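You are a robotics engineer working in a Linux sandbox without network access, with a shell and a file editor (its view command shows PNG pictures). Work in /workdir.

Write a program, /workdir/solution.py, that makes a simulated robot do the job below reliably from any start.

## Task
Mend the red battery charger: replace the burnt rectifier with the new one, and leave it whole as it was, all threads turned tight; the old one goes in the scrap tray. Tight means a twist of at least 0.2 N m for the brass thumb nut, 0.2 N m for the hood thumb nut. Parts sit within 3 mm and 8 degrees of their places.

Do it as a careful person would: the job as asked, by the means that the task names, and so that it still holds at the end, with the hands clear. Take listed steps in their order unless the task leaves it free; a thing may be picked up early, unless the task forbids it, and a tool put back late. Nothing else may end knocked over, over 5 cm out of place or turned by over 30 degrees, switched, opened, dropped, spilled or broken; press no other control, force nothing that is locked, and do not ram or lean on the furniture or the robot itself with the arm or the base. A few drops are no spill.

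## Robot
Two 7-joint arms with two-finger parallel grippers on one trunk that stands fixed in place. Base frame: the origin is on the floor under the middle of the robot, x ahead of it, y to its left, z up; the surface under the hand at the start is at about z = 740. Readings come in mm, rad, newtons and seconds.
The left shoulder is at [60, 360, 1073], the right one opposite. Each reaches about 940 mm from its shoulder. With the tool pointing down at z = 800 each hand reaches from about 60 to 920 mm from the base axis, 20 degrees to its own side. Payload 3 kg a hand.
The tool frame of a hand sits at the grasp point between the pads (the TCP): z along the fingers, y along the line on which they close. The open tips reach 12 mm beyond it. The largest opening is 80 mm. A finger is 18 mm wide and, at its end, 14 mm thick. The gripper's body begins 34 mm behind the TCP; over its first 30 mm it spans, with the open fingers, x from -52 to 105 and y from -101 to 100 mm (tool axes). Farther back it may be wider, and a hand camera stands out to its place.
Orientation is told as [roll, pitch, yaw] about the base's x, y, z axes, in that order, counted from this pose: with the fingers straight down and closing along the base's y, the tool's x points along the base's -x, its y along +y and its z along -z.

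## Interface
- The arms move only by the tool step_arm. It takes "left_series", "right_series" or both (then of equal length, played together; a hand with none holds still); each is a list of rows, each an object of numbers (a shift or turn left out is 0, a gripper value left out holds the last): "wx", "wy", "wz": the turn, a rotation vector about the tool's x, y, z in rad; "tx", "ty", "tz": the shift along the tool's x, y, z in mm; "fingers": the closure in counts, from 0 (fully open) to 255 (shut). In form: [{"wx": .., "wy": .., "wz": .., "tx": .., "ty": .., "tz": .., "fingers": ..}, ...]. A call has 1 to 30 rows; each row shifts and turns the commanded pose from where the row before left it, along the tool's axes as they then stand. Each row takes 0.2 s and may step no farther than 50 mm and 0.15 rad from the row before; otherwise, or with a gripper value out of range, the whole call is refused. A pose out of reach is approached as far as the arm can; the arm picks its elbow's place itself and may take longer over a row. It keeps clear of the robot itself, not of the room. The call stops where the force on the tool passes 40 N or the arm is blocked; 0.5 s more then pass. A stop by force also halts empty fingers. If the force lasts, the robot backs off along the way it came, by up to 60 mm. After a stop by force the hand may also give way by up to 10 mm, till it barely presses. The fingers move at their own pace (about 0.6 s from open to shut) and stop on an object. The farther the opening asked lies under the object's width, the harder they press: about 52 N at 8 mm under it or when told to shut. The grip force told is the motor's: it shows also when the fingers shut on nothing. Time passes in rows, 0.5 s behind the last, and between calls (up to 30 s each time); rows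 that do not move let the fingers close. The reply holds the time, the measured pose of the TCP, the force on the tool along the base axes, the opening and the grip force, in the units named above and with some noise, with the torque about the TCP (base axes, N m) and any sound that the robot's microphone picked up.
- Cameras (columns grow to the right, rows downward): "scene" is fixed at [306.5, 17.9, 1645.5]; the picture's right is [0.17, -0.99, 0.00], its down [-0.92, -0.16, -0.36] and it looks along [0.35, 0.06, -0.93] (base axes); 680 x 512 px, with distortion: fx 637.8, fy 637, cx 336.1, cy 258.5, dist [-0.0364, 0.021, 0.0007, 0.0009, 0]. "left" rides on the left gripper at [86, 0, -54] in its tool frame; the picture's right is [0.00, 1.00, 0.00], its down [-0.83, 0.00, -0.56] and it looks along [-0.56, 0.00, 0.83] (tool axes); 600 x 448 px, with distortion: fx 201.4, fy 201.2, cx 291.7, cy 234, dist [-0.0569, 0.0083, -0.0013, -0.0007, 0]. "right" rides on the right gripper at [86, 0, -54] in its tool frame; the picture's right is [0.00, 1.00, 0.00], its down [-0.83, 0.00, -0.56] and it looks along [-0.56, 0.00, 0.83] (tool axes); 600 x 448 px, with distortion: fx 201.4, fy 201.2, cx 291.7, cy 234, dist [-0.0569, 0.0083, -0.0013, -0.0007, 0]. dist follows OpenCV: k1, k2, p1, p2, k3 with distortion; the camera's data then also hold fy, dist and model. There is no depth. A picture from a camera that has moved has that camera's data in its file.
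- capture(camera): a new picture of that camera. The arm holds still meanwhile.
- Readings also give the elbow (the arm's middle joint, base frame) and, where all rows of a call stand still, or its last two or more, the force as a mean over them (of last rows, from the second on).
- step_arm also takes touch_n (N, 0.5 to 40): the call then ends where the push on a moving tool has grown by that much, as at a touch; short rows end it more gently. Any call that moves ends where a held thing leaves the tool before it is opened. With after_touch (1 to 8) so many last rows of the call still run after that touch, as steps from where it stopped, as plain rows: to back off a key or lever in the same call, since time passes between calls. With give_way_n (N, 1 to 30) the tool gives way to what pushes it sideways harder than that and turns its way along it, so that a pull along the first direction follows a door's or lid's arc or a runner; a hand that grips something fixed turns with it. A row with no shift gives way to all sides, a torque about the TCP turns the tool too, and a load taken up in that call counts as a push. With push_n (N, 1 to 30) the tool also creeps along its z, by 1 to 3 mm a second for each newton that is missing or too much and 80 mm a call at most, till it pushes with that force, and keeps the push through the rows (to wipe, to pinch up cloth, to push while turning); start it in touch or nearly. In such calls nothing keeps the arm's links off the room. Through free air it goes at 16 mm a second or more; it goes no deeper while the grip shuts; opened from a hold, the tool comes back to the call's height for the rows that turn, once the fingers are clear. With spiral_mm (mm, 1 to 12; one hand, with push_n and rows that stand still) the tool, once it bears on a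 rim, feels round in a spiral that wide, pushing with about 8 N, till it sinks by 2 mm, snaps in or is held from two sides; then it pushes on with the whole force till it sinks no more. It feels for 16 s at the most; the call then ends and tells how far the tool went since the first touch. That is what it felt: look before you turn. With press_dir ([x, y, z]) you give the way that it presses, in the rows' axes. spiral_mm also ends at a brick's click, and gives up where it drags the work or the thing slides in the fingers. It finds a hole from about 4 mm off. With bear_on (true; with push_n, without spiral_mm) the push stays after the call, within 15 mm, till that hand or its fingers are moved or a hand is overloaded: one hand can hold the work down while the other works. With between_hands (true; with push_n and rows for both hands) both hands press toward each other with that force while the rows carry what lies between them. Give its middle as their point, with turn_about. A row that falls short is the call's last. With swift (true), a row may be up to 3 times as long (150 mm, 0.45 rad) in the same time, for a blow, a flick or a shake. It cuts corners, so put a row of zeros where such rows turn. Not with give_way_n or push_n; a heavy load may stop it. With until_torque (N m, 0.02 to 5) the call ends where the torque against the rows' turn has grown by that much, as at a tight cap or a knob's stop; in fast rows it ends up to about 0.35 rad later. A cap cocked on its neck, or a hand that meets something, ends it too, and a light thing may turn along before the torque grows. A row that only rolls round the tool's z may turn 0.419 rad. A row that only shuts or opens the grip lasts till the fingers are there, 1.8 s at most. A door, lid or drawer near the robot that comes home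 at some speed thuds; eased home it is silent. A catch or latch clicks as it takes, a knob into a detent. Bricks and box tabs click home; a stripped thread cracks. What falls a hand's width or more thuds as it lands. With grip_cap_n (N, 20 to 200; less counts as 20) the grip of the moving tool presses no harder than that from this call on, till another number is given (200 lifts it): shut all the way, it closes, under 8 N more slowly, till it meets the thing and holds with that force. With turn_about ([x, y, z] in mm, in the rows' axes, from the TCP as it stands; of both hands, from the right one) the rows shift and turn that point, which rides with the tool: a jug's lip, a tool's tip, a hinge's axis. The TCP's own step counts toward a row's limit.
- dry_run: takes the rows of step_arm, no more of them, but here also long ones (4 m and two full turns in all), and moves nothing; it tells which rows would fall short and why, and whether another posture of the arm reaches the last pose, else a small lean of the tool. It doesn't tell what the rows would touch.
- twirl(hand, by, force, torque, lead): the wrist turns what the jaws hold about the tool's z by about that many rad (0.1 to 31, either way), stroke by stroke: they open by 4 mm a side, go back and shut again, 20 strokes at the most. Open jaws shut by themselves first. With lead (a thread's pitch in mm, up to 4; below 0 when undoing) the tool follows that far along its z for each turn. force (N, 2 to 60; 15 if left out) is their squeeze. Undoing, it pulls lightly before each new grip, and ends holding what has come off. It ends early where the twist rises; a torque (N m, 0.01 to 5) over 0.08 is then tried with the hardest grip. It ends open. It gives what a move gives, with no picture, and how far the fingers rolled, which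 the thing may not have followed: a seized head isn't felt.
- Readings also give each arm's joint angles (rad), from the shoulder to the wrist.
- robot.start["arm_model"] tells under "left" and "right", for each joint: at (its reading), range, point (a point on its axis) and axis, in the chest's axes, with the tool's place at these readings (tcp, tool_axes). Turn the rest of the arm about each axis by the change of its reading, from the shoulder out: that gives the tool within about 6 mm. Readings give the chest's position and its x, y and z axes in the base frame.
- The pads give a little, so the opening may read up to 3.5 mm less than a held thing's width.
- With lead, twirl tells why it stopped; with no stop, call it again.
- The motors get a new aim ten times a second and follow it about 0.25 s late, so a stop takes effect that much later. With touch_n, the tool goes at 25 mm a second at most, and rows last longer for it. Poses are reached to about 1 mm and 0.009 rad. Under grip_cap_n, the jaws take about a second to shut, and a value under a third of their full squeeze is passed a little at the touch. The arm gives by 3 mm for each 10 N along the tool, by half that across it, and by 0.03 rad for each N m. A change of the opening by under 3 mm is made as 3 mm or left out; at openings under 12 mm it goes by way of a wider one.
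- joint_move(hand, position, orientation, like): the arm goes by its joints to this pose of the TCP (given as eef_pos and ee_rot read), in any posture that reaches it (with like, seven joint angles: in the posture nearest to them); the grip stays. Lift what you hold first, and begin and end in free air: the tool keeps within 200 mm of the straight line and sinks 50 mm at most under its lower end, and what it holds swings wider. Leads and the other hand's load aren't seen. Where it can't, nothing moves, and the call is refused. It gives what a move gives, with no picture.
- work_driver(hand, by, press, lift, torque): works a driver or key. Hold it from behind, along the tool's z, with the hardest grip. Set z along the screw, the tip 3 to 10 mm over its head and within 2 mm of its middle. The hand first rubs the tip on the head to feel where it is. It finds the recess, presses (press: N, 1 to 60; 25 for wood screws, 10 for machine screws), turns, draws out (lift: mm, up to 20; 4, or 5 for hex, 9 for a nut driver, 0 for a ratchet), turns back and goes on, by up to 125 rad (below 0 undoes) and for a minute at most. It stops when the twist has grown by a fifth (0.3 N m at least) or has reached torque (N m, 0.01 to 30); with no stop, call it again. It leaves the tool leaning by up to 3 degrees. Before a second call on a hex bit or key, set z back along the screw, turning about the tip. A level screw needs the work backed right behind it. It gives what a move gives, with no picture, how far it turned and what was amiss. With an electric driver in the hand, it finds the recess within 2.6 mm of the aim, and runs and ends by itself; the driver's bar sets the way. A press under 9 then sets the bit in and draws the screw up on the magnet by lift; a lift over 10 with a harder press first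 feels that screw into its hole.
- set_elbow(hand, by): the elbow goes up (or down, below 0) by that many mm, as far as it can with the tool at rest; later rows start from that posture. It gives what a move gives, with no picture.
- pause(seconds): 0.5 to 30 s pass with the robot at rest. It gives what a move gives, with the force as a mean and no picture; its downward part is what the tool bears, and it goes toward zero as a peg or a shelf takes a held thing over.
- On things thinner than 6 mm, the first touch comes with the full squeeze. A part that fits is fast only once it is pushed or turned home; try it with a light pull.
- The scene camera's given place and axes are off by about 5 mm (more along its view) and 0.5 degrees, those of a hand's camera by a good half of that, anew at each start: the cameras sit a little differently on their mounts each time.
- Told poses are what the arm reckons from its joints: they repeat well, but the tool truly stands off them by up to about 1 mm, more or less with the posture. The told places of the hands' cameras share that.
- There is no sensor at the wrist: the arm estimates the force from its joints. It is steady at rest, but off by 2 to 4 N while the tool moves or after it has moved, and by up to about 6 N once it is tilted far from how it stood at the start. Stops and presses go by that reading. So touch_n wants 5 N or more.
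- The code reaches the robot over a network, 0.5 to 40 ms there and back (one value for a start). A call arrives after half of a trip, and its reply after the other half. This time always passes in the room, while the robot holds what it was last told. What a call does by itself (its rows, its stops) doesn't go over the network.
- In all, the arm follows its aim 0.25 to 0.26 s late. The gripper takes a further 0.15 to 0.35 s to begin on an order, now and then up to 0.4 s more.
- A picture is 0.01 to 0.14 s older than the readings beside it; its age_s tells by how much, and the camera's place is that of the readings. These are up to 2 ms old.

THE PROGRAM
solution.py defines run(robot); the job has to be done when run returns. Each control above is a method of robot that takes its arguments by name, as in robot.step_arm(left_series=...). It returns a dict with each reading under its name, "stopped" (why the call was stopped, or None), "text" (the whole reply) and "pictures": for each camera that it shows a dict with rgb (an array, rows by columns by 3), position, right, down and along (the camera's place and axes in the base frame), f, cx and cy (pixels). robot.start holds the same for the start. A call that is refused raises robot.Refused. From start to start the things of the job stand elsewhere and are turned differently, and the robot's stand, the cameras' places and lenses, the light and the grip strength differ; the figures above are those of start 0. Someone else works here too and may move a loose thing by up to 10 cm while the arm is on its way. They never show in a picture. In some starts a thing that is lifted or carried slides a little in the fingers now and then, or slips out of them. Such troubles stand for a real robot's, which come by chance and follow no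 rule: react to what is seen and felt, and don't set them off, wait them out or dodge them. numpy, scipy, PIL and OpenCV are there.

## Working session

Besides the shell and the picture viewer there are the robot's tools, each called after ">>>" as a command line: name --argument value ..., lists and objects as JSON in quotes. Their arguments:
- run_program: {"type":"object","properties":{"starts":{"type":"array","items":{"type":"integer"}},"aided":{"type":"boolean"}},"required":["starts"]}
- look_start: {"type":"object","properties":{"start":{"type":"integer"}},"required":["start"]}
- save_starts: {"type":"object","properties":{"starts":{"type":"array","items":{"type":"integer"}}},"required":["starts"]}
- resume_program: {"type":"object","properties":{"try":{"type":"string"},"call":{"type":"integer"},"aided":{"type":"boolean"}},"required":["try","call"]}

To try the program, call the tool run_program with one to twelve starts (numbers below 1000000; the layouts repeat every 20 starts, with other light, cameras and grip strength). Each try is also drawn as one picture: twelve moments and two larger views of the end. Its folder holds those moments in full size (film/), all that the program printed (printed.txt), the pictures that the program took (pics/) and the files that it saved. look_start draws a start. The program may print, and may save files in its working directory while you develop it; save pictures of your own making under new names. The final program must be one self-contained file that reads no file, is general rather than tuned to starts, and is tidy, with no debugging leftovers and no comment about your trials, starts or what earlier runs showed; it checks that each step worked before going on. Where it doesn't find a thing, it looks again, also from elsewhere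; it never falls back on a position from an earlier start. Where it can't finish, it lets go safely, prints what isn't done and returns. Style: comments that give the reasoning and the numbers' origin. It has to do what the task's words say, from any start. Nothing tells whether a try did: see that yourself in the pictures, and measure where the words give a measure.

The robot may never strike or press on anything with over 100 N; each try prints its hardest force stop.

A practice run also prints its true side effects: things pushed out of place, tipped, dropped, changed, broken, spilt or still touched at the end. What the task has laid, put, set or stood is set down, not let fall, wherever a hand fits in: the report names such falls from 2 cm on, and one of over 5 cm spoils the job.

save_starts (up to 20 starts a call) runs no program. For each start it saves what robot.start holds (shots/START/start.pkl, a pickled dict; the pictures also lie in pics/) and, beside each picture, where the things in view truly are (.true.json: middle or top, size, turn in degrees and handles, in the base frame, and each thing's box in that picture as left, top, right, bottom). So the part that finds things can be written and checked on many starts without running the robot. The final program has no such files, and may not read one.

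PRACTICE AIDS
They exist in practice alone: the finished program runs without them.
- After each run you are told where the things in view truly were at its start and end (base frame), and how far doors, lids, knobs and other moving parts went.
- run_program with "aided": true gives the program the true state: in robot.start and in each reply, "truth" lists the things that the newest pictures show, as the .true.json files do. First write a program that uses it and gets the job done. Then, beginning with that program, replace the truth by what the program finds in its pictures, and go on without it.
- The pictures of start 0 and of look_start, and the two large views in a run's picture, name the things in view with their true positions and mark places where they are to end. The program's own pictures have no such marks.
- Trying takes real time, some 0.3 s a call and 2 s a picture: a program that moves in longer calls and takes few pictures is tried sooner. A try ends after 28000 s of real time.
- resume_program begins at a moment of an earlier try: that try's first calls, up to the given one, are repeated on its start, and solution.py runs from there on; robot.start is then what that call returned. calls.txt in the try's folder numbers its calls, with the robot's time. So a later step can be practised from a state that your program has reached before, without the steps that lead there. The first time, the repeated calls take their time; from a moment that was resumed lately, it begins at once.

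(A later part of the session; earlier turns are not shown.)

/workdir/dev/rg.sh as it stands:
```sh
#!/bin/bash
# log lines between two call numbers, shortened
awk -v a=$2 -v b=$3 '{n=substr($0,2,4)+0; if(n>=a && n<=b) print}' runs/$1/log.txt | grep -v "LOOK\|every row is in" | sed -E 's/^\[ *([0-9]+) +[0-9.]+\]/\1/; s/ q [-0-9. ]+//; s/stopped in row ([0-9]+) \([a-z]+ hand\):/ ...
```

>>> run_program --starts '[112,113,114,115,116,117,118,119,125,128,121,122]' --aided true

```text
start 112: the program ran to its end; ended at 1441 s after 843 calls; force stops 0; side effects: none; picture: runs/029_start112/film.png
truly, at the start (base frame, mm): new rectifier middle [673.0, -115.0, 762.0], turned -90.0 degrees; charger hood middle [623.0, 70.0, 816.0], turned -90.0 degrees; hood thumb nut middle [581.0, 140.0, 846.0], turned -90.0 degrees; hood thumb nut middle [665.0, 0.0, 846.0], turned -90.0 degrees; scrap top [571.0, -115.0, 753.0], turned -90.0 degrees; lead plate pack middle [588.0, -258.0, 803.0], turned -90.0 degrees; lead plate pack middle [588.0, -320.0, 803.0], turned -90.0 degrees; scrap tray middle [571.0, -115.0, 759.0], turned -90.0 degrees; lead plate pack middle [708.0, -258.0, 803.0], turned -90.0 degrees; lead plate pack middle [588.0, -382.0, 803.0], turned -90.0 degrees; lead plate pack middle [708.0, -320.0, 803.0], turned -90.0 degrees; plate stand middle [648.0, -320.0, 751.0], turned -90.0 degrees; charger chassis middle [617.0, 70.0, 801.0], turned -90.0 degrees; lead plate pack middle [708.0, -382.0, 803.0], turned -90.0 degrees; repair board middle [623.0, 50.0, 750.0], turned -90.0 degrees; folded blue t-shirt middle [691.0, 478.0, 769.0], turned -89.0 degrees
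truly, at the end (base frame, mm): charger hood middle [623.0, 71.0, 816.0], turned -91.0 degrees; hood thumb nut middle [582.0, 141.0, 846.0], turned 77.0 degrees; hood thumb nut middle [663.0, -1.0, 846.0], turned 125.0 degrees; burnt rectifier middle [567.0, -113.0, 763.0], turned 45.0 degrees; scrap top [570.0, -115.0, 753.0], turned -90.0 degrees; lead plate pack middle [588.0, -382.0, 803.0], turned -90.0 degrees; six-cell battery case middle [608.0, -585.0, 786.0], turned -90.0 degrees; lead plate pack middle [588.0, -320.0, 803.0], turned -90.0 degrees; folded blue t-shirt middle [691.0, 478.0, 769.0], turned -89.0 degrees; lead plate pack middle [588.0, -258.0, 803.0], turned -90.0 degrees; folded blue t-shirt middle [698.0, 481.0, 749.0], turned -91.0 degrees; lead plate pack middle [708.0, -382.0, 803.0], turned -90.0 degrees; lead link middle [568.0, -761.0, 751.0], turned 0.0 degrees; plate stand middle [648.0, -320.0, 751.0], turned -90.0 degrees
the heat sink slipped out of the fingers
the burnt rectifier slipped out of the fingers
the hood nut slipped out of the fingers
steps done 18 real 1606 s

start 113: the program ran to its end; ended at 1260 s after 750 calls; force stops 0; side effects: none; picture: runs/029_start113/film.png
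truly, at the start (base frame, mm): new rectifier middle [673.0, -115.0, 762.0], turned -90.0 degrees; charger hood middle [623.0, 70.0, 816.0], turned -90.0 degrees; hood thumb nut middle [581.0, 140.0, 846.0], turned -90.0 degrees; hood thumb nut middle [665.0, 0.0, 846.0], turned -90.0 degrees; scrap top [571.0, -115.0, 753.0], turned -90.0 degrees; lead plate pack middle [588.0, -258.0, 803.0], turned -90.0 degrees; lead plate pack middle [588.0, -320.0, 803.0], turned -90.0 degrees; scrap tray middle [571.0, -115.0, 759.0], turned -90.0 degrees; charger chassis middle [617.0, 70.0, 801.0], turned -90.0 degrees; lead plate pack middle [708.0, -258.0, 803.0], turned -90.0 degrees; lead plate pack middle [588.0, -382.0, 803.0], turned -90.0 degrees; lead plate pack middle [708.0, -320.0, 803.0], turned -90.0 degrees; plate stand middle [648.0, -320.0, 751.0], turned -90.0 degrees; repair board middle [623.0, 50.0, 750.0], turned -90.0 degrees; lead plate pack middle [708.0, -382.0, 803.0], turned -90.0 degrees; charger leaflet middle [858.0, 31.0, 873.0], turned -87.0 degrees
truly, at the end (base frame, mm): charger hood middle [623.0, 69.0, 816.0], turned -90.0 degrees; hood thumb nut middle [580.0, 141.0, 846.0], turned 56.0 degrees; hood thumb nut middle [664.0, 0.0, 846.0], turned -58.0 degrees; burnt rectifier middle [570.0, -116.0, 763.0], turned 46.0 degrees; scrap top [571.0, -114.0, 753.0], turned -90.0 degrees; lead plate pack middle [588.0, -382.0, 803.0], turned -90.0 degrees; six-cell battery case middle [608.0, -585.0, 786.0], turned -90.0 degrees; lead plate pack middle [588.0, -320.0, 803.0], turned -90.0 degrees; folded blue t-shirt middle [691.0, 478.0, 769.0], turned -89.0 degrees; lead plate pack middle [588.0, -258.0, 803.0], turned -90.0 degrees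; folded blue t-shirt middle [698.0, 481.0, 749.0], turned -91.0 degrees; lead plate pack middle [708.0, -382.0, 803.0], turned -90.0 degrees; lead link middle [568.0, -761.0, 751.0], turned 0.0 degrees; plate stand middle [648.0, -320.0, 751.0], turned -90.0 degrees
the burnt rectifier slipped out of the fingers
the heat sink slipped out of the fingers
steps done 18 real 1360 s

start 114: the program ran to its end; ended at 1372 s after 822 calls; force stops 0; side effects: none; picture: runs/029_start114/film.png
truly, at the start (base frame, mm): new rectifier middle [673.0, -115.0, 762.0], turned -90.0 degrees; charger hood middle [623.0, 70.0, 816.0], turned -90.0 degrees; hood thumb nut middle [581.0, 140.0, 846.0], turned -90.0 degrees; hood thumb nut middle [665.0, 0.0, 846.0], turned -90.0 degrees; scrap top [571.0, -115.0, 753.0], turned -90.0 degrees; lead plate pack middle [588.0, -258.0, 803.0], turned -90.0 degrees; lead plate pack middle [588.0, -320.0, 803.0], turned -90.0 degrees; lead plate pack middle [588.0, -382.0, 803.0], turned -90.0 degrees; lead plate pack middle [708.0, -258.0, 803.0], turned -90.0 degrees; lead plate pack middle [708.0, -320.0, 803.0], turned -90.0 degrees; plate stand middle [648.0, -320.0, 751.0], turned -90.0 degrees; lead plate pack middle [708.0, -382.0, 803.0], turned -90.0 degrees; scrap tray middle [571.0, -115.0, 759.0], turned -90.0 degrees; charger chassis middle [617.0, 70.0, 801.0], turned -90.0 degrees; folded blue t-shirt middle [691.0, 478.0, 769.0], turned -89.0 degrees; six-cell battery case middle [608.0, -585.0, 786.0], turned -90.0 degrees
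truly, at the end (base frame, mm): charger hood middle [622.0, 70.0, 816.0], turned -90.0 degrees; hood thumb nut middle [579.0, 141.0, 846.0], turned 34.0 degrees; hood thumb nut middle [662.0, 0.0, 846.0], turned 139.0 degrees; burnt rectifier middle [566.0, -112.0, 763.0], turned 136.0 degrees; scrap top [570.0, -115.0, 753.0], turned -90.0 degrees; lead plate pack middle [588.0, -382.0, 803.0], turned -90.0 degrees; six-cell battery case middle [608.0, -585.0, 786.0], turned -90.0 degrees; lead plate pack middle [588.0, -320.0, 803.0], turned -90.0 degrees; folded blue t-shirt middle [691.0, 478.0, 769.0], turned -89.0 degrees; lead plate pack middle [588.0, -258.0, 803.0], turned -90.0 degrees; folded blue t-shirt middle [698.0, 481.0, 749.0], turned -91.0 degrees; lead plate pack middle [708.0, -382.0, 803.0], turned -90.0 degrees; lead link middle [568.0, -761.0, 751.0], turned 0.0 degrees; plate stand middle [648.0, -320.0, 751.0], turned -90.0 degrees
the hood nut slipped out of the fingers
the hood slipped out of the fingers
the brass nut slipped out of the fingers
the brass nut slipped out of the fingers
the heat sink slipped out of the fingers
the burnt rectifier slipped out of the fingers
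the new rectifier slipped out of the fingers
the heat sink slipped out of the fingers
steps done 18 real 1483 s

start 115: the program ran to its end; ended at 1681 s after 1196 calls; force stops 1, the hardest at 40 N; side effects: ch base was pushed out of place; picture: runs/029_start115/film.png
truly, at the start (base frame, mm): new rectifier middle [673.0, -165.0, 762.0], turned -90.0 degrees; charger hood middle [623.0, 20.0, 816.0], turned -90.0 degrees; hood thumb nut middle [581.0, 90.0, 846.0], turned -90.0 degrees; hood thumb nut middle [665.0, -50.0, 846.0], turned -90.0 degrees; scrap top [571.0, -165.0, 753.0], turned -90.0 degrees; folded blue t-shirt middle [691.0, 428.0, 769.0], turned -89.0 degrees; lead plate pack middle [588.0, -308.0, 803.0], turned -90.0 degrees; charger chassis middle [617.0, 20.0, 801.0], turned -90.0 degrees; scrap tray middle [571.0, -165.0, 759.0], turned -90.0 degrees; folded blue t-shirt middle [699.0, 431.0, 749.0], turned -91.0 degrees; lead plate pack middle [588.0, -370.0, 803.0], turned -90.0 degrees; lead plate pack middle [588.0, -432.0, 803.0], turned -90.0 degrees; lead plate pack middle [708.0, -308.0, 803.0], turned -90.0 degrees; repair board middle [623.0, 0.0, 750.0], turned -90.0 degrees; lead plate pack middle [708.0, -370.0, 803.0], turned -90.0 degrees; plate stand middle [648.0, -370.0, 751.0], turned -90.0 degrees
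truly, at the end (base frame, mm): new rectifier middle [586.0, -10.0, 790.0], turned -59.0 degrees; charger hood middle [568.0, 21.0, 816.0], turned -59.0 degrees; hood thumb nut middle [496.0, 59.0, 846.0], turned -138.0 degrees; hood thumb nut middle [395.0, -179.0, 747.0], turned -136.0 degrees; burnt rectifier middle [572.0, -160.0, 763.0], turned -46.0 degrees; scrap top [573.0, -160.0, 753.0], turned -91.0 degrees; lead plate pack middle [588.0, -432.0, 803.0], turned -90.0 degrees; lead plate pack middle [588.0, -370.0, 803.0], turned -90.0 degrees; six-cell battery case middle [608.0, -635.0, 786.0], turned -90.0 degrees; lead plate pack middle [588.0, -308.0, 803.0], turned -90.0 degrees; folded blue t-shirt middle [691.0, 428.0, 769.0], turned -89.0 degrees; lead plate pack middle [708.0, -432.0, 803.0], turned -90.0 degrees; plate stand middle [648.0, -370.0, 751.0], turned -90.0 degrees; folded blue t-shirt middle [699.0, 431.0, 749.0], turned -91.0 degrees; lead plate pack middle [708.0, -370.0, 803.0], turned -90.0 degrees
the hood nut slipped out of the fingers
the burnt rectifier slipped out of the fingers
the heat sink slipped out of the fingers
the hood nut slipped out of the fingers
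the hood nut slipped out of the fingers
the hood nut slipped out of the fingers
the hood nut slipped out of the fingers
the hood nut slipped out of the fingers
the hood nut slipped out of the fingers
the hood nut slipped out of the fingers
the hood nut slipped out of the fingers
the hood nut slipped out of the fingers
the hood nut slipped out of the fingers
the hood nut slipped out of the fingers
the hood nut slipped out of the fingers
the hood nut slipped out of the fingers
the hood nut slipped out of the fingers
the hood nut slipped out of the fingers
the hood nut slipped out of the fingers
the hood nut slipped out of the fingers
the hood nut slipped out of the fingers
the hood nut slipped out of the fingers
stopped: the hood nut would not go into its place
not done: screw a hood nut tight; see that the burnt rectifier is still in the tray
steps done 16 real 1586 s

start 116: the program ran to its end; ended at 1501 s after 924 calls; force stops 0; side effects: none; picture: runs/029_start116/film.png
truly, at the start (base frame, mm): new rectifier middle [673.0, -165.0, 762.0], turned -90.0 degrees; charger hood middle [623.0, 20.0, 816.0], turned -90.0 degrees; hood thumb nut middle [581.0, 90.0, 846.0], turned -90.0 degrees; hood thumb nut middle [665.0, -50.0, 846.0], turned -90.0 degrees; scrap top [571.0, -165.0, 753.0], turned -90.0 degrees; lead plate pack middle [588.0, -308.0, 803.0], turned -90.0 degrees; lead plate pack middle [588.0, -370.0, 803.0], turned -90.0 degrees; lead plate pack middle [588.0, -432.0, 803.0], turned -90.0 degrees; charger chassis middle [617.0, 20.0, 801.0], turned -90.0 degrees; lead plate pack middle [708.0, -308.0, 803.0], turned -90.0 degrees; lead plate pack middle [708.0, -370.0, 803.0], turned -90.0 degrees; lead plate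 pack middle [708.0, -432.0, 803.0], turned -90.0 degrees; plate stand middle [648.0, -370.0, 751.0], turned -90.0 degrees; repair board middle [623.0, 0.0, 750.0], turned -90.0 degrees; scrap tray middle [571.0, -165.0, 759.0], turned -90.0 degrees; folded blue t-shirt middle [691.0, 428.0, 769.0], turned -89.0 degrees
truly, at the end (base frame, mm): charger hood middle [621.0, 22.0, 816.0], turned -92.0 degrees; hood thumb nut middle [580.0, 92.0, 846.0], turned -89.0 degrees; hood thumb nut middle [660.0, -51.0, 846.0], turned 174.0 degrees; burnt rectifier middle [570.0, -163.0, 763.0], turned -137.0 degrees; scrap top [571.0, -163.0, 753.0], turned -90.0 degrees; lead plate pack middle [588.0, -432.0, 803.0], turned -90.0 degrees; lead plate pack middle [588.0, -370.0, 803.0], turned -90.0 degrees; six-cell battery case middle [608.0, -635.0, 786.0], turned -90.0 degrees; lead plate pack middle [588.0, -308.0, 803.0], turned -90.0 degrees; lead plate pack middle [708.0, -432.0, 803.0], turned -90.0 degrees; folded blue t-shirt middle [691.0, 428.0, 769.0], turned -89.0 degrees; plate stand middle [648.0, -370.0, 751.0], turned -90.0 degrees; lead plate pack middle [708.0, -370.0, 803.0], turned -90.0 degrees; folded blue t-shirt middle [699.0, 431.0, 749.0], turned -91.0 degrees
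the hood nut slipped out of the fingers
the hood nut slipped out of the fingers
the burnt rectifier slipped out of the fingers
steps done 18 real 1604 s

start 117: the program ran to its end; ended at 1231 s after 709 calls; force stops 0; side effects: none; picture: runs/029_start117/film.png
truly, at the start (base frame, mm): new rectifier middle [673.0, -115.0, 762.0], turned -90.0 degrees; charger hood middle [623.0, 70.0, 816.0], turned -90.0 degrees; hood thumb nut middle [581.0, 140.0, 846.0], turned -90.0 degrees; hood thumb nut middle [665.0, 0.0, 846.0], turned -90.0 degrees; scrap top [571.0, -115.0, 753.0], turned -90.0 degrees; lead plate pack middle [588.0, -258.0, 803.0], turned -90.0 degrees; lead plate pack middle [588.0, -320.0, 803.0], turned -90.0 degrees; lead plate pack middle [588.0, -382.0, 803.0], turned -90.0 degrees; lead plate pack middle [708.0, -258.0, 803.0], turned -90.0 degrees; scrap tray middle [571.0, -115.0, 759.0], turned -90.0 degrees; lead plate pack middle [708.0, -320.0, 803.0], turned -90.0 degrees; plate stand middle [648.0, -320.0, 751.0], turned -90.0 degrees; lead plate pack middle [708.0, -382.0, 803.0], turned -90.0 degrees; charger chassis middle [617.0, 70.0, 801.0], turned -90.0 degrees; repair board middle [623.0, 50.0, 750.0], turned -90.0 degrees; six-cell battery case middle [608.0, -585.0, 786.0], turned -90.0 degrees
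truly, at the end (base frame, mm): charger hood middle [621.0, 69.0, 816.0], turned -91.0 degrees; hood thumb nut middle [580.0, 140.0, 846.0], turned 64.0 degrees; hood thumb nut middle [663.0, -1.0, 846.0], turned -42.0 degrees; burnt rectifier middle [567.0, -113.0, 763.0], turned -136.0 degrees; scrap top [571.0, -115.0, 753.0], turned -90.0 degrees; lead plate pack middle [588.0, -382.0, 803.0], turned -90.0 degrees; six-cell battery case middle [608.0, -585.0, 786.0], turned -90.0 degrees; lead plate pack middle [588.0, -320.0, 803.0], turned -90.0 degrees; folded blue t-shirt middle [691.0, 478.0, 769.0], turned -89.0 degrees; lead plate pack middle [588.0, -258.0, 803.0], turned -90.0 degrees; folded blue t-shirt middle [698.0, 481.0, 749.0], turned -91.0 degrees; lead plate pack middle [708.0, -382.0, 803.0], turned -90.0 degrees; lead link middle [568.0, -761.0, 751.0], turned 0.0 degrees; plate stand middle [648.0, -320.0, 751.0], turned -90.0 degrees
the burnt rectifier slipped out of the fingers
the heat sink slipped out of the fingers
the brass nut slipped out of the fingers
the hood slipped out of the fingers
steps done 18 real 1342 s

start 118: the program ran to its end; ended at 1393 s after 904 calls; force stops 19, the hardest at 59 N; side effects: none; picture: runs/029_start118/film.png
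truly, at the start (base frame, mm): new rectifier middle [723.0, -65.0, 762.0], turned -90.0 degrees; charger hood middle [673.0, 120.0, 816.0], turned -90.0 degrees; hood thumb nut middle [631.0, 190.0, 846.0], turned -90.0 degrees; hood thumb nut middle [715.0, 50.0, 846.0], turned -90.0 degrees; scrap top [621.0, -65.0, 753.0], turned -90.0 degrees; lead plate pack middle [638.0, -208.0, 803.0], turned -90.0 degrees; lead plate pack middle [638.0, -270.0, 803.0], turned -90.0 degrees; lead plate pack middle [758.0, -208.0, 803.0], turned -90.0 degrees; scrap tray middle [621.0, -65.0, 759.0], turned -90.0 degrees; lead plate pack middle [638.0, -332.0, 803.0], turned -90.0 degrees; lead plate pack middle [758.0, -270.0, 803.0], turned -90.0 degrees; charger chassis middle [667.0, 120.0, 801.0], turned -90.0 degrees; plate stand middle [698.0, -270.0, 751.0], turned -90.0 degrees; lead plate pack middle [758.0, -332.0, 803.0], turned -90.0 degrees; repair board middle [673.0, 100.0, 750.0], turned -90.0 degrees; folded blue t-shirt middle [742.0, 528.0, 769.0], turned -89.0 degrees
truly, at the end (base frame, mm): new rectifier middle [723.0, -65.0, 762.0], turned -90.0 degrees; heat sink middle [514.0, -40.0, 749.0], turned 179.0 degrees; charger hood middle [383.0, -50.0, 797.0], turned -90.0 degrees; brass thumb nut middle [523.0, 109.0, 747.0], turned 84.0 degrees; hood thumb nut middle [513.0, 190.0, 747.0], turned 80.0 degrees; hood thumb nut middle [513.0, 40.0, 747.0], turned -2.0 degrees; burnt rectifier middle [511.0, -240.0, 756.0], turned 10.0 degrees; scrap top [621.0, -65.0, 753.0], turned -90.0 degrees; six-cell battery case middle [658.0, -535.0, 786.0], turned -90.0 degrees; lead plate pack middle [639.0, -332.0, 803.0], turned -90.0 degrees; lead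 link middle [618.0, -711.0, 751.0], turned 0.0 degrees; folded blue t-shirt middle [742.0, 528.0, 769.0], turned -89.0 degrees; lead plate pack middle [655.0, -271.0, 803.0], turned -90.0 degrees
the hood nut slipped out of the fingers
the heat sink slipped out of the fingers
the burnt rectifier slipped out of the fingers
the burnt rectifier slipped out of the fingers
the burnt rectifier slipped out of the fingers
the burnt rectifier slipped out of the fingers
stopped: the burnt rectifier would not go into its place
not done: scrap the burnt rectifier; plug in the new rectifier; put back the heat sink; screw the brass nut tight; put back the hood; screw a hood nut tight; screw a hood nut tight; see that the burnt rectifier is still in the tray
steps done 10 real 1206 s

start 119: the program ran to its end; ended at 1185 s after 650 calls; force stops 0; side effects: none; picture: runs/029_start119/film.png
truly, at the start (base frame, mm): new rectifier middle [673.0, -115.0, 762.0], turned -90.0 degrees; charger hood middle [623.0, 70.0, 816.0], turned -90.0 degrees; hood thumb nut middle [581.0, 140.0, 846.0], turned -90.0 degrees; hood thumb nut middle [665.0, 0.0, 846.0], turned -90.0 degrees; scrap top [571.0, -115.0, 753.0], turned -90.0 degrees; lead plate pack middle [588.0, -258.0, 803.0], turned -90.0 degrees; lead plate pack middle [588.0, -320.0, 803.0], turned -90.0 degrees; lead plate pack middle [708.0, -258.0, 803.0], turned -90.0 degrees; lead plate pack middle [708.0, -320.0, 803.0], turned -90.0 degrees; lead plate pack middle [588.0, -382.0, 803.0], turned -90.0 degrees; scrap tray middle [571.0, -115.0, 759.0], turned -90.0 degrees; plate stand middle [648.0, -320.0, 751.0], turned -90.0 degrees; lead plate pack middle [708.0, -382.0, 803.0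], turned -90.0 degrees; charger chassis middle [617.0, 70.0, 801.0], turned -90.0 degrees; repair board middle [623.0, 50.0, 750.0], turned -90.0 degrees; folded blue t-shirt middle [691.0, 478.0, 769.0], turned -89.0 degrees
truly, at the end (base frame, mm): charger hood middle [621.0, 72.0, 816.0], turned -91.0 degrees; hood thumb nut middle [579.0, 141.0, 846.0], turned 45.0 degrees; hood thumb nut middle [662.0, 0.0, 846.0], turned -62.0 degrees; burnt rectifier middle [556.0, -137.0, 763.0], turned -56.0 degrees; scrap top [568.0, -115.0, 753.0], turned -90.0 degrees; lead plate pack middle [588.0, -382.0, 803.0], turned -90.0 degrees; six-cell battery case middle [608.0, -585.0, 786.0], turned -90.0 degrees; lead plate pack middle [588.0, -320.0, 803.0], turned -90.0 degrees; folded blue t-shirt middle [691.0, 478.0, 769.0], turned -89.0 degrees; lead plate pack middle [588.0, -258.0, 803.0], turned -90.0 degrees; folded blue t-shirt middle [698.0, 481.0, 749.0], turned -91.0 degrees; lead plate pack middle [708.0, -382.0, 803.0], turned -90.0 degrees; lead link middle [568.0, -761.0, 751.0], turned 0.0 degrees; plate stand middle [648.0, -320.0, 751.0], turned -90.0 degrees
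the burnt rectifier slipped out of the fingers
the brass nut slipped out of the fingers
steps done 18 real 1402 s

start 125: the program ran to its end; ended at 880 s after 525 calls; force stops 0; side effects: none; picture: runs/029_start125/film.png
truly, at the start (base frame, mm): new rectifier middle [773.0, -15.0, 762.0], turned -90.0 degrees; charger hood middle [723.0, 170.0, 816.0], turned -90.0 degrees; hood thumb nut middle [681.0, 240.0, 846.0], turned -90.0 degrees; hood thumb nut middle [765.0, 100.0, 846.0], turned -90.0 degrees; scrap top [671.0, -15.0, 753.0], turned -90.0 degrees; lead plate pack middle [688.0, -158.0, 803.0], turned -90.0 degrees; lead plate pack middle [688.0, -220.0, 803.0], turned -90.0 degrees; lead plate pack middle [688.0, -282.0, 803.0], turned -90.0 degrees; scrap tray middle [671.0, -15.0, 759.0], turned -90.0 degrees; plate stand middle [748.0, -220.0, 751.0], turned -90.0 degrees; lead plate pack middle [808.0, -158.0, 803.0], turned -90.0 degrees; charger chassis middle [717.0, 170.0, 801.0], turned -90.0 degrees; lead plate pack middle [808.0, -220.0, 803.0], turned -90.0 degrees; lead plate pack middle [808.0, -282.0, 803.0], turned -90.0 degrees; repair board middle [723.0, 150.0, 750.0], turned -90.0 degrees; folded blue t-shirt middle [791.0, 578.0, 769.0], turned -89.0 degrees
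truly, at the end (base frame, mm): new rectifier middle [722.0, 135.0, 790.0], turned -91.0 degrees; heat sink middle [723.0, 135.0, 810.0], turned -173.0 degrees; charger hood middle [422.0, 210.0, 797.0], turned -90.0 degrees; brass thumb nut middle [655.0, 66.0, 756.0], turned 90.0 degrees; hood thumb nut middle [547.0, 239.0, 747.0], turned 81.0 degrees; hood thumb nut middle [563.0, 90.0, 747.0], turned 175.0 degrees; burnt rectifier middle [664.0, -15.0, 763.0], turned -44.0 degrees; scrap top [670.0, -14.0, 753.0], turned -90.0 degrees; six-cell battery case middle [708.0, -485.0, 786.0], turned -90.0 degrees; lead link middle [668.0, -661.0, 751.0], turned 0.0 degrees
the burnt rectifier slipped out of the fingers
the heat sink slipped out of the fingers
the brass nut slipped out of the fingers
stopped: the brass nut lies where the fingers cannot get at it
not done: screw the brass nut tight; put back the hood; screw a hood nut tight; screw a hood nut tight; see that the burnt rectifier is still in the tray
steps done 13 real 889 s

start 128: the program ran to its end; ended at 1142 s after 737 calls; force stops 0; side effects: none; picture: runs/029_start128/film.png
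truly, at the start (base frame, mm): new rectifier middle [773.0, -65.0, 762.0], turned -90.0 degrees; charger hood middle [723.0, 120.0, 816.0], turned -90.0 degrees; hood thumb nut middle [681.0, 190.0, 846.0], turned -90.0 degrees; hood thumb nut middle [765.0, 50.0, 846.0], turned -90.0 degrees; scrap top [671.0, -65.0, 753.0], turned -90.0 degrees; lead plate pack middle [688.0, -208.0, 803.0], turned -90.0 degrees; lead plate pack middle [688.0, -270.0, 803.0], turned -90.0 degrees; lead plate pack middle [808.0, -208.0, 803.0], turned -90.0 degrees; lead plate pack middle [688.0, -332.0, 803.0], turned -90.0 degrees; scrap tray middle [671.0, -65.0, 759.0], turned -90.0 degrees; lead plate pack middle [808.0, -270.0, 803.0], turned -90.0 degrees; plate stand middle [748.0, -270.0, 751.0], turned -90.0 degrees; lead plate pack middle [808.0, -332.0, 803.0], turned -90.0 degrees; charger chassis middle [717.0, 120.0, 801.0], turned -90.0 degrees; repair board middle [723.0, 100.0, 750.0], turned -90.0 degrees; charger leaflet middle [949.0, 78.0, 873.0], turned -91.0 degrees
truly, at the end (base frame, mm): new rectifier middle [561.0, -120.0, 750.0], turned 1.0 degrees; heat sink middle [564.0, -40.0, 749.0], turned -180.0 degrees; charger hood middle [434.0, -50.0, 797.0], turned -90.0 degrees; brass thumb nut middle [572.0, 111.0, 747.0], turned 85.0 degrees; hood thumb nut middle [563.0, 190.0, 747.0], turned 82.0 degrees; hood thumb nut middle [564.0, 40.0, 747.0], turned 168.0 degrees; burnt rectifier middle [666.0, -66.0, 763.0], turned -29.0 degrees; scrap top [671.0, -64.0, 753.0], turned -90.0 degrees; six-cell battery case middle [708.0, -535.0, 786.0], turned -90.0 degrees; lead plate pack middle [688.0, -332.0, 803.0], turned -90.0 degrees
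the hood nut slipped out of the fingers
the hood nut slipped out of the fingers
the hood nut slipped out of the fingers
the burnt rectifier slipped out of the fingers
stopped: the new rectifier would not go into its place
not done: plug in the new rectifier; put back the heat sink; screw the brass nut tight; put back the hood; screw a hood nut tight; screw a hood nut tight; see that the burnt rectifier is still in the tray
steps done 11 real 1134 s

start 121: the program ran to its end; ended at 1104 s after 621 calls; force stops 0; side effects: none; picture: runs/029_start121/film.png
truly, at the start (base frame, mm): new rectifier middle [673.0, -65.0, 762.0], turned -90.0 degrees; charger hood middle [623.0, 120.0, 816.0], turned -90.0 degrees; hood thumb nut middle [581.0, 190.0, 846.0], turned -90.0 degrees; hood thumb nut middle [665.0, 50.0, 846.0], turned -90.0 degrees; scrap top [571.0, -65.0, 753.0], turned -90.0 degrees; lead plate pack middle [588.0, -208.0, 803.0], turned -90.0 degrees; lead plate pack middle [588.0, -270.0, 803.0], turned -90.0 degrees; lead plate pack middle [588.0, -332.0, 803.0], turned -90.0 degrees; scrap tray middle [571.0, -65.0, 759.0], turned -90.0 degrees; lead plate pack middle [708.0, -208.0, 803.0], turned -90.0 degrees; lead plate pack middle [708.0, -270.0, 803.0], turned -90.0 degrees; plate stand middle [648.0, -270.0, 751.0], turned -90.0 degrees; charger chassis middle [617.0, 120.0, 801.0], turned -90.0 degrees; lead plate pack middle [708.0, -332.0, 803.0], turned -90.0 degrees; repair board middle [623.0, 100.0, 750.0], turned -90.0 degrees; folded blue t-shirt middle [692.0, 528.0, 769.0], turned -89.0 degrees
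truly, at the end (base frame, mm): charger hood middle [623.0, 121.0, 816.0], turned -90.0 degrees; hood thumb nut middle [580.0, 190.0, 846.0], turned -126.0 degrees; hood thumb nut middle [664.0, 50.0, 846.0], turned -135.0 degrees; burnt rectifier middle [568.0, -63.0, 763.0], turned -45.0 degrees; scrap top [571.0, -65.0, 753.0], turned -90.0 degrees; six-cell battery case middle [608.0, -535.0, 786.0], turned -90.0 degrees; lead plate pack middle [588.0, -332.0, 803.0], turned -90.0 degrees; folded blue t-shirt middle [692.0, 528.0, 769.0], turned -89.0 degrees; lead plate pack middle [588.0, -270.0, 803.0], turned -90.0 degrees; lead link middle [568.0, -711.0, 751.0], turned 0.0 degrees; folded blue t-shirt middle [699.0, 531.0, 749.0], turned -91.0 degrees; lead link middle [568.0, -754.0, 751.0], turned 0.0 degrees; lead plate pack middle [708.0, -332.0, 803.0], turned -90.0 degrees
the hood nut slipped out of the fingers
the burnt rectifier slipped out of the fingers
steps done 18 real 1257 s

start 122: the program ran to its end; ended at 773 s after 375 calls; force stops 0; side effects: ch burnt was dropped, not set down; picture: runs/029_start122/film.png
truly, at the start (base frame, mm): new rectifier middle [723.0, -65.0, 762.0], turned -90.0 degrees; charger hood middle [673.0, 120.0, 816.0], turned -90.0 degrees; hood thumb nut middle [631.0, 190.0, 846.0], turned -90.0 degrees; hood thumb nut middle [715.0, 50.0, 846.0], turned -90.0 degrees; scrap top [621.0, -65.0, 753.0], turned -90.0 degrees; lead plate pack middle [638.0, -208.0, 803.0], turned -90.0 degrees; lead plate pack middle [638.0, -270.0, 803.0], turned -90.0 degrees; lead plate pack middle [638.0, -332.0, 803.0], turned -90.0 degrees; charger chassis middle [667.0, 120.0, 801.0],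 turned -90.0 degrees; lead plate pack middle [758.0, -208.0, 803.0], turned -90.0 degrees; lead plate pack middle [758.0, -270.0, 803.0], turned -90.0 degrees; lead plate pack middle [758.0, -332.0, 803.0], turned -90.0 degrees; plate stand middle [698.0, -270.0, 751.0], turned -90.0 degrees; scrap tray middle [621.0, -65.0, 759.0], turned -90.0 degrees; folded blue t-shirt middle [741.0, 528.0, 769.0], turned -89.0 degrees; repair board middle [673.0, 100.0, 750.0], turned -90.0 degrees
truly, at the end (base frame, mm): new rectifier middle [723.0, -63.0, 762.0], turned -90.0 degrees; heat sink middle [472.0, 132.0, 749.0], turned -91.0 degrees; charger hood middle [384.0, -180.0, 797.0], turned -90.0 degrees; brass thumb nut middle [521.0, -9.0, 747.0], turned 171.0 degrees; hood thumb nut middle [513.0, 190.0, 747.0], turned 79.0 degrees; hood thumb nut middle [513.0, 59.0, 747.0], turned 77.0 degrees; burnt rectifier middle [795.0, 157.0, 755.0], turned -1.0 degrees; scrap top [621.0, -64.0, 753.0], turned -90.0 degrees; six-cell battery case middle [658.0, -535.0, 786.0], turned -90.0 degrees; lead plate pack middle [638.0, -332.0, 803.0], turned -90.0 degrees; lead link middle [618.0, -711.0, 751.0], turned 0.0 degrees; lead plate pack middle [638.0, -270.0, 803.0], turned -90.0 degrees; folded blue t-shirt middle [741.0, 528.0, 769.0], turned -89.0 degrees
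the brass nut slipped out of the fingers
the brass nut slipped out of the fingers
the burnt rectifier slipped out of the fingers
stopped: the burnt rectifier was not found
not done: scrap the burnt rectifier; plug in the new rectifier; put back the heat sink; screw the brass nut tight; put back the hood; screw a hood nut tight; screw a hood nut tight; see that the burnt rectifier is still in the tray
steps done 10 real 993 s
```

```bash
cd /workdir; cat > dev/ev.sh <<'E'
#!/bin/bash
# events only
bash dev/rg.sh $1 $2 $3 ${4:-140} | grep -v "^[0-9]* \. .*[wG] [0-9.]* *$\|locate (None\|touch_n.*changed by\|comes_along\|snug\|joint_move\|find_charger = True\|free_spot"
E
grep -n "STEP 11" runs/029_start128/log.txt; bash dev/ev.sh 029_start128 0 2000 | grep -A42 "STEP 11"
```

```text
604:[ 410  722.4] === STEP 11
410 === STEP 11
410 > bring new rectifier mount
410 > take new rectifier right [773.7 -63.6 777.1] y90.3 t180.0
416 < recognise new rectifier = ([772.7 -64.2 767.1] y0.2 t0.0, 0.75) 
423 < close_on new rectifier = True 
423 < take new rectifier = True 
423 > mount new rectifier
423 > park new rectifier
423 > set_down new rectifier [ 563.4 -119.2 766.4] y-179.5 t180.0
431 < recognise new rectifier = ([ 563.1 -120.2 755.1] y90.4 t0.0, 0.82) 
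431 < confirm new rectifier = True 
431 < park new rectifier = True 
431 < mount new rectifier = False 
431 > take new rectifier left [ 563.1 -120.2 765.1] y-179.6 t180.0
437 < recognise new rectifier = ([ 564.3 -120.1 755.1] y90.2 t0.0, 0.75) 
443 < close_on new rectifier = True 
443 < take new rectifier = True 
443 > mount new rectifier
443 > park new rectifier
443 > set_down new rectifier [ 563.4 -119.2 766. ] y-179.3 t180.0
450 < recognise new rectifier = ([ 563.3 -118.1 755.1] y90.3 t0.0, 0.74) 
450 < confirm new rectifier = True 
450 < park new rectifier = True 
450 < mount new rectifier = False 
450 > take new rectifier left [ 563.3 -118.1 765.1] y-179.7 t180.0
453 < recognise new rectifier = ([ 563.4 -118. 755.1] y90.3 t0.0, 0.77) 
456 < close_on new rectifier = True 
456 < take new rectifier = True 
456 > mount new rectifier
456 > park new rectifier
456 > set_down new rectifier [ 563.4 -119.2 765.1] y-179.7 t180.0
463 < recognise new rectifier = ([ 563.8 -118.9 755.1] y90.5 t0.0, 0.77) 
463 < confirm new rectifier = True 
463 < park new rectifier = True 
463 < mount new rectifier = False 
463 > take new rectifier left [ 563.8 -118.9 765.1] y-179.5 t180.0
466 < recognise new rectifier = ([ 563.5 -119. 755.1] y90.3 t0.0, 0.78) 
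473 < close_on new rectifier = True 
473 < take new rectifier = True 
473 > mount new rectifier
473 > park new rectifier
473 > set_down new rectifier [ 563.4 -119.2 766.5] y-179.6 t180.0
480 < recognise new rectifier = ([ 563.6 -118.6 755.1] y90.5 t0.0, 0.82) 
```

```bash
cd /workdir && bash dev/ev.sh 029_start115 0 2000 170 | grep -A32 "STEP 16"; grep -A60 "STEP 16" runs/029_start115/log.txt | grep LOOK | sed -n '6p' | cut -c1-400
```

```text
705 === STEP 16
705 > bring hood nut mount
705 > take hood nut right [353.6 149.7 754.6] y149.5 t180.0
708 < recognise hood nut = ([350.1 155.5 747.3] y-0.5 t0.0, 0.02) 
708 > search hood nut [353.6 149.7 747.3]
721 truth hood thumb nut [581.0, 91.0, 846.0] -82.0 0
721 truth hood thumb nut [395.0, -179.0, 747.0] -46.0 0
721 < locate ([237.2 125.2 753.4] y-90.0 t52.7, 0.16) views 4 3 s
721 < locate ([236. 153.8 752.5] y-90.1 t90.0, 0.14) views 4 2 s
732 truth hood thumb nut [581.0, 91.0, 846.0] -82.0 0
732 truth hood thumb nut [395.0, -179.0, 747.0] -46.0 0
732 < locate ([580.4 91.7 847.1] y-103.7 t1.6, 0.49) views 4 3 s
732 truth hood thumb nut [581.0, 91.0, 846.0] -82.0 0
743 < locate ([580.7 90.7 846.5] y1.9 t0.0, 0.48) views 4 1 s
743 truth hood thumb nut [581.0, 91.0, 846.0] -82.0 0
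743 < take hood nut = False 
743 > take hood nut right [580.7 90.7 853.8] y91.9 t180.0
747 < recognise hood nut = ([580.3 91.5 846.5] y1.9 t0.0, 0.70) 
754 < close_on hood nut = True 
754 < take hood nut = True 
754 > mount hood nut
756 . r 2 [580.9, 90.8, 900.7] y1.604 F [-0.4, -0.4, -0.9] w 14.2STOP r2 the held thing left the tool 
756 PRINT the hood nut slipped out of the fingers
757 > search hood nut [580.9 91.4 894.5]
769 < locate ([574.5 91.2 846.3] y-0.7 t0.0, 0.25) views 4 1 s
769 truth hood thumb nut [577.0, 89.0, 846.0] -80.0 0
769 < locate ([576. 90. 847.6] y15.8 t3.2, 0.30) views 4 2 s
769 truth hood thumb nut [577.0, 89.0, 846.0] -80.0 0
769 < locate ([625.9 54.6 887.2] y-89.5 t129.7, 0.18) views 4 2 s
769 > rescue hood nut 1
777 < close_on hood nut = True 
777 > set_down hood nut [403.1 90.3 756.2] y90.3 t180.0
779 . r 1 [576.1, 87.9, 899.9] y1.574 F [0.9, -0.1, -0.1] w 0.0STOP r1 the held thing left the tool 
[ 723 1154.4] LOOK v0723 new 620,-16,790 y0 t0 | hood 622,20,816 y-1 t0 | hood nut 581,91,846 y-82 t0 | hood nut 395,-179,747 y-46 t0 | burnt 570,-165,763 y45 t0 | chassis 616,20,801 y-1 t0 | repair board 623,1,750 y0 t0 | scrap tray 571,-164,759 y0 t0
```

```bash
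cd /workdir && bash dev/ev.sh 029_start118 0 2000 150 | grep -A75 "STEP 10" | cut -c1-135
```

```text
290 === STEP 10
290 > bring burnt rectifier scrap
290 > take burnt rectifier left [672.6 83.1 804.6] y-89.9 t180.0
295 < recognise burnt rectifier = ([673.1 83.6 795.1] y0.2 t0.0, 0.65) 
302 < close_on burnt rectifier = True 
302 < take burnt rectifier = True 
302 > scrap burnt rectifier
303 . l 9 {'grip_cap_n': 25} [672.9, 84.0, 856.6] y-1.568 F [0.0, -1.1, -0.3] w 26.2 G 0.0STOP r9 the held thing left the tool 
303 PRINT the burnt rectifier slipped out of the fingers
304 > search burnt rectifier [672.9 83.2 847.5]
317 < locate ([672. 83.2 794.2] y-0.9 t0.0, 0.62) views 4 5 s
317 truth burnt rectifier [672.0, 83.0, 790.0] -1.0 0
317 > take burnt rectifier left [672. 83.2 803.7] y-89.9 t180.0
321 < recognise burnt rectifier = ([672.2 82.6 794.2] y-0.7 t0.0, 0.70) 
328 < close_on burnt rectifier = True 
328 < take burnt rectifier = True 
328 > scrap burnt rectifier
333 < find_tray = True [621.4 -65.7 769.1] y-0.2 t0.0
335 INJECT burnt rectifier at [628.2 -57.4 852.6] rel [ -44.8 -176.3 112.5]
335 PRINT the burnt rectifier slipped out of the fingers
336 > search burnt rectifier [627.8 -57. 843. ]
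349 < locate ([627. -56.5 767.5] y45.2 t0.0, 0.77) views 4 2 s
349 truth burnt rectifier [627.0, -56.0, 763.0] 45.0 0
349 > rescue burnt rectifier 0
360 < close_on burnt rectifier = True 
360 > set_down burnt rectifier [ 492.6 -230.5 761.1] y135.2 t180.0
368 > search burnt rectifier [ 491.7 -230. 755.3]
386 < locate ([ 492.2 -230.3 754.3] y45.5 t0.0, 0.63) views 4 3 s
386 truth burnt rectifier [492.0, -230.0, 750.0] 135.0 0
386 < rescue burnt rectifier = True 
386 > take burnt rectifier left [ 492.2 -230.3 763.8] y135.5 t180.0
392 < recognise burnt rectifier = ([ 491.4 -230.2 754.3] y135.1 t0.0, 0.78) 
397 < close_on burnt rectifier = True 
397 < take burnt rectifier = True 
397 > scrap burnt rectifier
399 . l 3 [491.0, -230.8, 889.6] y2.361 F [0.0, 0.9, -0.1] w 21.6STOP r3 the held thing left the tool 
399 PRINT the burnt rectifier slipped out of the fingers
400 > search burnt rectifier [ 491. -230.7 880.7]
417 truth burnt rectifier [467.0, -293.0, 750.0] -54.0 180
417 < locate ([ 466.8 -292.7 745.5] y-143.5 t180.0, 0.56) views 4 4 s
417 truth burnt rectifier [467.0, -293.0, 750.0] -54.0 180
428 < locate ([ 466.6 -292.6 744.9] y-143.7 t180.0, 0.58) views 4 2 s
428 truth burnt rectifier [467.0, -293.0, 750.0] -54.0 180
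428 > rescue burnt rectifier 0
439 < close_on burnt rectifier = True 
439 > set_down burnt rectifier [ 502.6 -240.5 761.7] y36.3 t152.0
446 > search burnt rectifier [ 509.6 -233.5 757.1]
458 < locate ([ 506.3 -236.1 755.4] y126.1 t90.0, 0.48) views 4 2 s
458 truth burnt rectifier [503.0, -239.0, 756.0] 36.0 90
458 < rescue burnt rectifier = True 
458 > rescue burnt rectifier 0
459 , dry_run {} None ['left hand would fall short: row 5, 6, 7, 8, 9, 10 (row 5: joint 1 at its end (1 is at the shoulder); short by 9
460 , dry_run {} None ['left hand would fall short: row 5, 6, 7, 8, 9, 10 (row 5: joint 1 at its end (1 is at the shoulder); short by 9
461 , dry_run {} None ['left hand would fall short: row 5, 6, 7, 8, 9, 10 (row 5: joint 1 at its end (1 is at the shoulder); short by 9
462 , dry_run {} None ['left hand would fall short: row 5, 6, 7, 8, 9, 10 (row 5: joint 1 at its end (1 is at the shoulder); short by 9
463 , dry_run {} None ['left hand would fall short: row 5, 6, 7, 8, 9, 10 (row 5: joint 1 at its end (1 is at the shoulder); short by 1
464 , dry_run {} None ['left hand would fall short: row 5, 6, 7, 8, 9, 10 (row 5: joint 1 at its end (1 is at the shoulder); short by 1
465 , dry_run {} None ['left hand would fall short: row 5, 6, 7, 8, 9, 10 (row 5: joint 1 at its end (1 is at the shoulder); short by 1
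466 , dry_run {} None ['left hand would fall short: row 5, 6, 7, 8, 9, 10 (row 5: joint 1 at its end (1 is at the shoulder); short by 1
472 . r 5 [511.3, -235.6, 821.0] y0.494 F [0.0, 1.7, 0.4] w 43.6STOP r3 the force on the tool passed its limit at 51 N (the readings ar
473 . r 1 [512.9, -235.4, 820.7] y0.483 F [0.5, 2.0, 0.0] w 43.6STOP r1 the force on the tool passed its limit at 48 N (the readings ar
474 . r 1 [514.2, -235.6, 819.9] y0.477 F [-0.6, 2.3, 1.8] w 43.6STOP r1 the force on the tool passed its limit at 50 N (the readings a
475 . r 1 [514.7, -235.5, 818.7] y0.468 F [1.1, 2.8, 1.7] w 43.6STOP r1 the force on the tool passed its limit at 50 N (the readings ar
476 . r 1 [515.6, -236.2, 818.9] y0.47 F [0.9, 3.1, 0.6] w 43.6STOP r1 the force on the tool passed its limit at 48 N (the readings are
479 < close_on burnt rectifier = False 
479 > search burnt rectifier [ 506.3 -236. 755.4]
495 < locate ([ 506.2 -236.3 755.5] y125.9 t90.0, 0.48) views 4 2 s
495 truth burnt rectifier [503.0, -239.0, 756.0] 36.0 90
495 < rescue burnt rectifier = False 
495 > rescue burnt rectifier 1
496 , dry_run {} None ['left hand would fall short: row 5, 6, 7, 8, 9, 10 (row 5: the arm would meet the other arm; short by 96.0 mm an
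497 , dry_run {} None ['left hand would fall short: row 5, 6, 7, 8, 9, 10 (row 5: the arm would meet the other arm; short by 96.0 mm an
498 , dry_run {} None ['left hand would fall short: row 5, 6, 7, 8, 9, 10 (row 5: the arm would meet the other arm; short by 96.0 mm an
499 , dry_run {} None ['left hand would fall short: row 5, 6, 7, 8, 9, 10 (row 5: the arm would meet the other arm; short by 96.0 mm an
505 . r 5 [511.6, -237.2, 819.4] y0.489 F [0.8, 2.2, 0.0] w 43.6STOP r3 the force on the tool passed its limit at 51 N (the readings ar
506 . r 1 [512.4, -235.6, 820.0] y0.489 F [0.1, 3.4, 2.9] w 43.6STOP r1 the force on the tool passed its limit at 49 N (the readings ar
```

```bash
cd /workdir && bash dev/ev.sh 029_start122 0 2000 150 | grep -A40 "STEP 10" | grep -v truth | cut -c1-135; bash dev/ev.sh 029_start115 0 705 150 | grep -A22 "STEP 15"| cut -c1-135; grep -h "close_on hood = True" -A4 runs/029_start121/log.txt | grep -o "grip_cap_n.*G [0-9.]*" | sed -E 's/\[.*Tz//'
```

```text
310 === STEP 10
310 > bring burnt rectifier scrap
310 > take burnt rectifier left [670.1 86.1 804.7] y-90.5 t180.0
314 < recognise burnt rectifier = ([670.6 87. 795.2] y-0.0 t0.0, 0.59) 
318 < close_on burnt rectifier = True 
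318 < take burnt rectifier = True 
318 > scrap burnt rectifier
322 < find_tray = True [686.2 82.6 769.2] y89.8 t0.0
324 . l 1 [814.6, 154.7, 971.2] y0.005 F [1.5, 2.4, 1.2] w 36.7['heard: thud']
324 INJECT burnt rectifier at [814.6 154.7 971.2] rel [143.7 33. 231. ]
324 PRINT the burnt rectifier slipped out of the fingers
325 > search burnt rectifier [814.6 154.7 962.5]
338 < locate ([806. 158.4 757. ] y87.8 t59.4, 0.13) views 4 2 s
338 < locate ([792.7 155.9 744.1] y-179.4 t180.0, 0.17) views 4 28 s
338 < locate ([695.2 119. 782.9] y-0.1 t0.0, 0.13) views 4 29 s
349 < locate ([708. 187.7 760. ] y179.8 t180.0, 0.15) views 4 25 s
349 < locate ([732.5 391.9 757.4] y175.8 t60.9, 0.14) views 4 20 s
360 < locate ([637.6 172.4 766.7] y174.1 t162.0, 0.14) views 4 2 s
360 < locate ([633.4 76.5 768.7] y-0.6 t0.0, 0.16) views 4 36 s
360 < locate ([628.8 197.7 770.9] y-104.9 t90.0, 0.14) views 4 35 s
371 < locate ([681.1 88.5 806. ] y89.5 t24.5, 0.18) views 4 22 s
371 < locate ([668.8 61.4 773.1] y-1.3 t90.0, 0.18) views 4 22 s
371 PRINT stopped: the burnt rectifier was not found
371 PRINT not done: scrap the burnt rectifier; plug in the new rectifier; put back the heat sink; screw the brass nut tight; put back t
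374 PRINT steps done 10 real 993 s
607 === STEP 15
607 > bring hood nut mount
607 > take hood nut right [463.6 90.4 754.6] y-35.3 t180.0
611 < recognise hood nut = ([457.4 84.6 747.3] y-35.3 t0.0, 0.02) 
611 > search hood nut [463.6 90.4 747.3]
623 truth hood thumb nut [353.0, 150.0, 747.0] -11.0 0
623 truth hood thumb nut [395.0, -179.0, 747.0] -46.0 0
623 < locate ([353.3 149.8 747.3] y0.1 t0.0, 0.66) views 4 2 s
623 truth hood thumb nut [353.0, 150.0, 747.0] -11.0 0
634 < locate ([353.1 150. 747.1] y-0.2 t0.0, 0.63) views 4 1 s
634 truth hood thumb nut [353.0, 150.0, 747.0] -11.0 0
634 < take hood nut = False 
634 > take hood nut right [353.1 150. 754.4] y179.8 t180.0
638 < recognise hood nut = ([353. 150. 747.1] y-0.2 t0.0, 0.77) 
642 < close_on hood nut = True 
642 < take hood nut = True 
642 > mount hood nut
646 < check_grip hood nut = 0.01 [-0.3 0.3 7.4] y179.6 t179.6 world [580. 91.3 883.1] y-35.4 t0.5
655 < recognise hood nut = ([580.8 90.2 851.3] y-35.4 t0.0, 0.72) 
655 < confirm hood nut = True 
655 < mount hood nut = True 
655 > tighten hood nut
658 < recognise hood nut = ([580.3 90.7 851.3] y-0.6 t0.0, 0.64) 
grip_cap_n': 200}  -0.08 w 14.1 G 46.3
```

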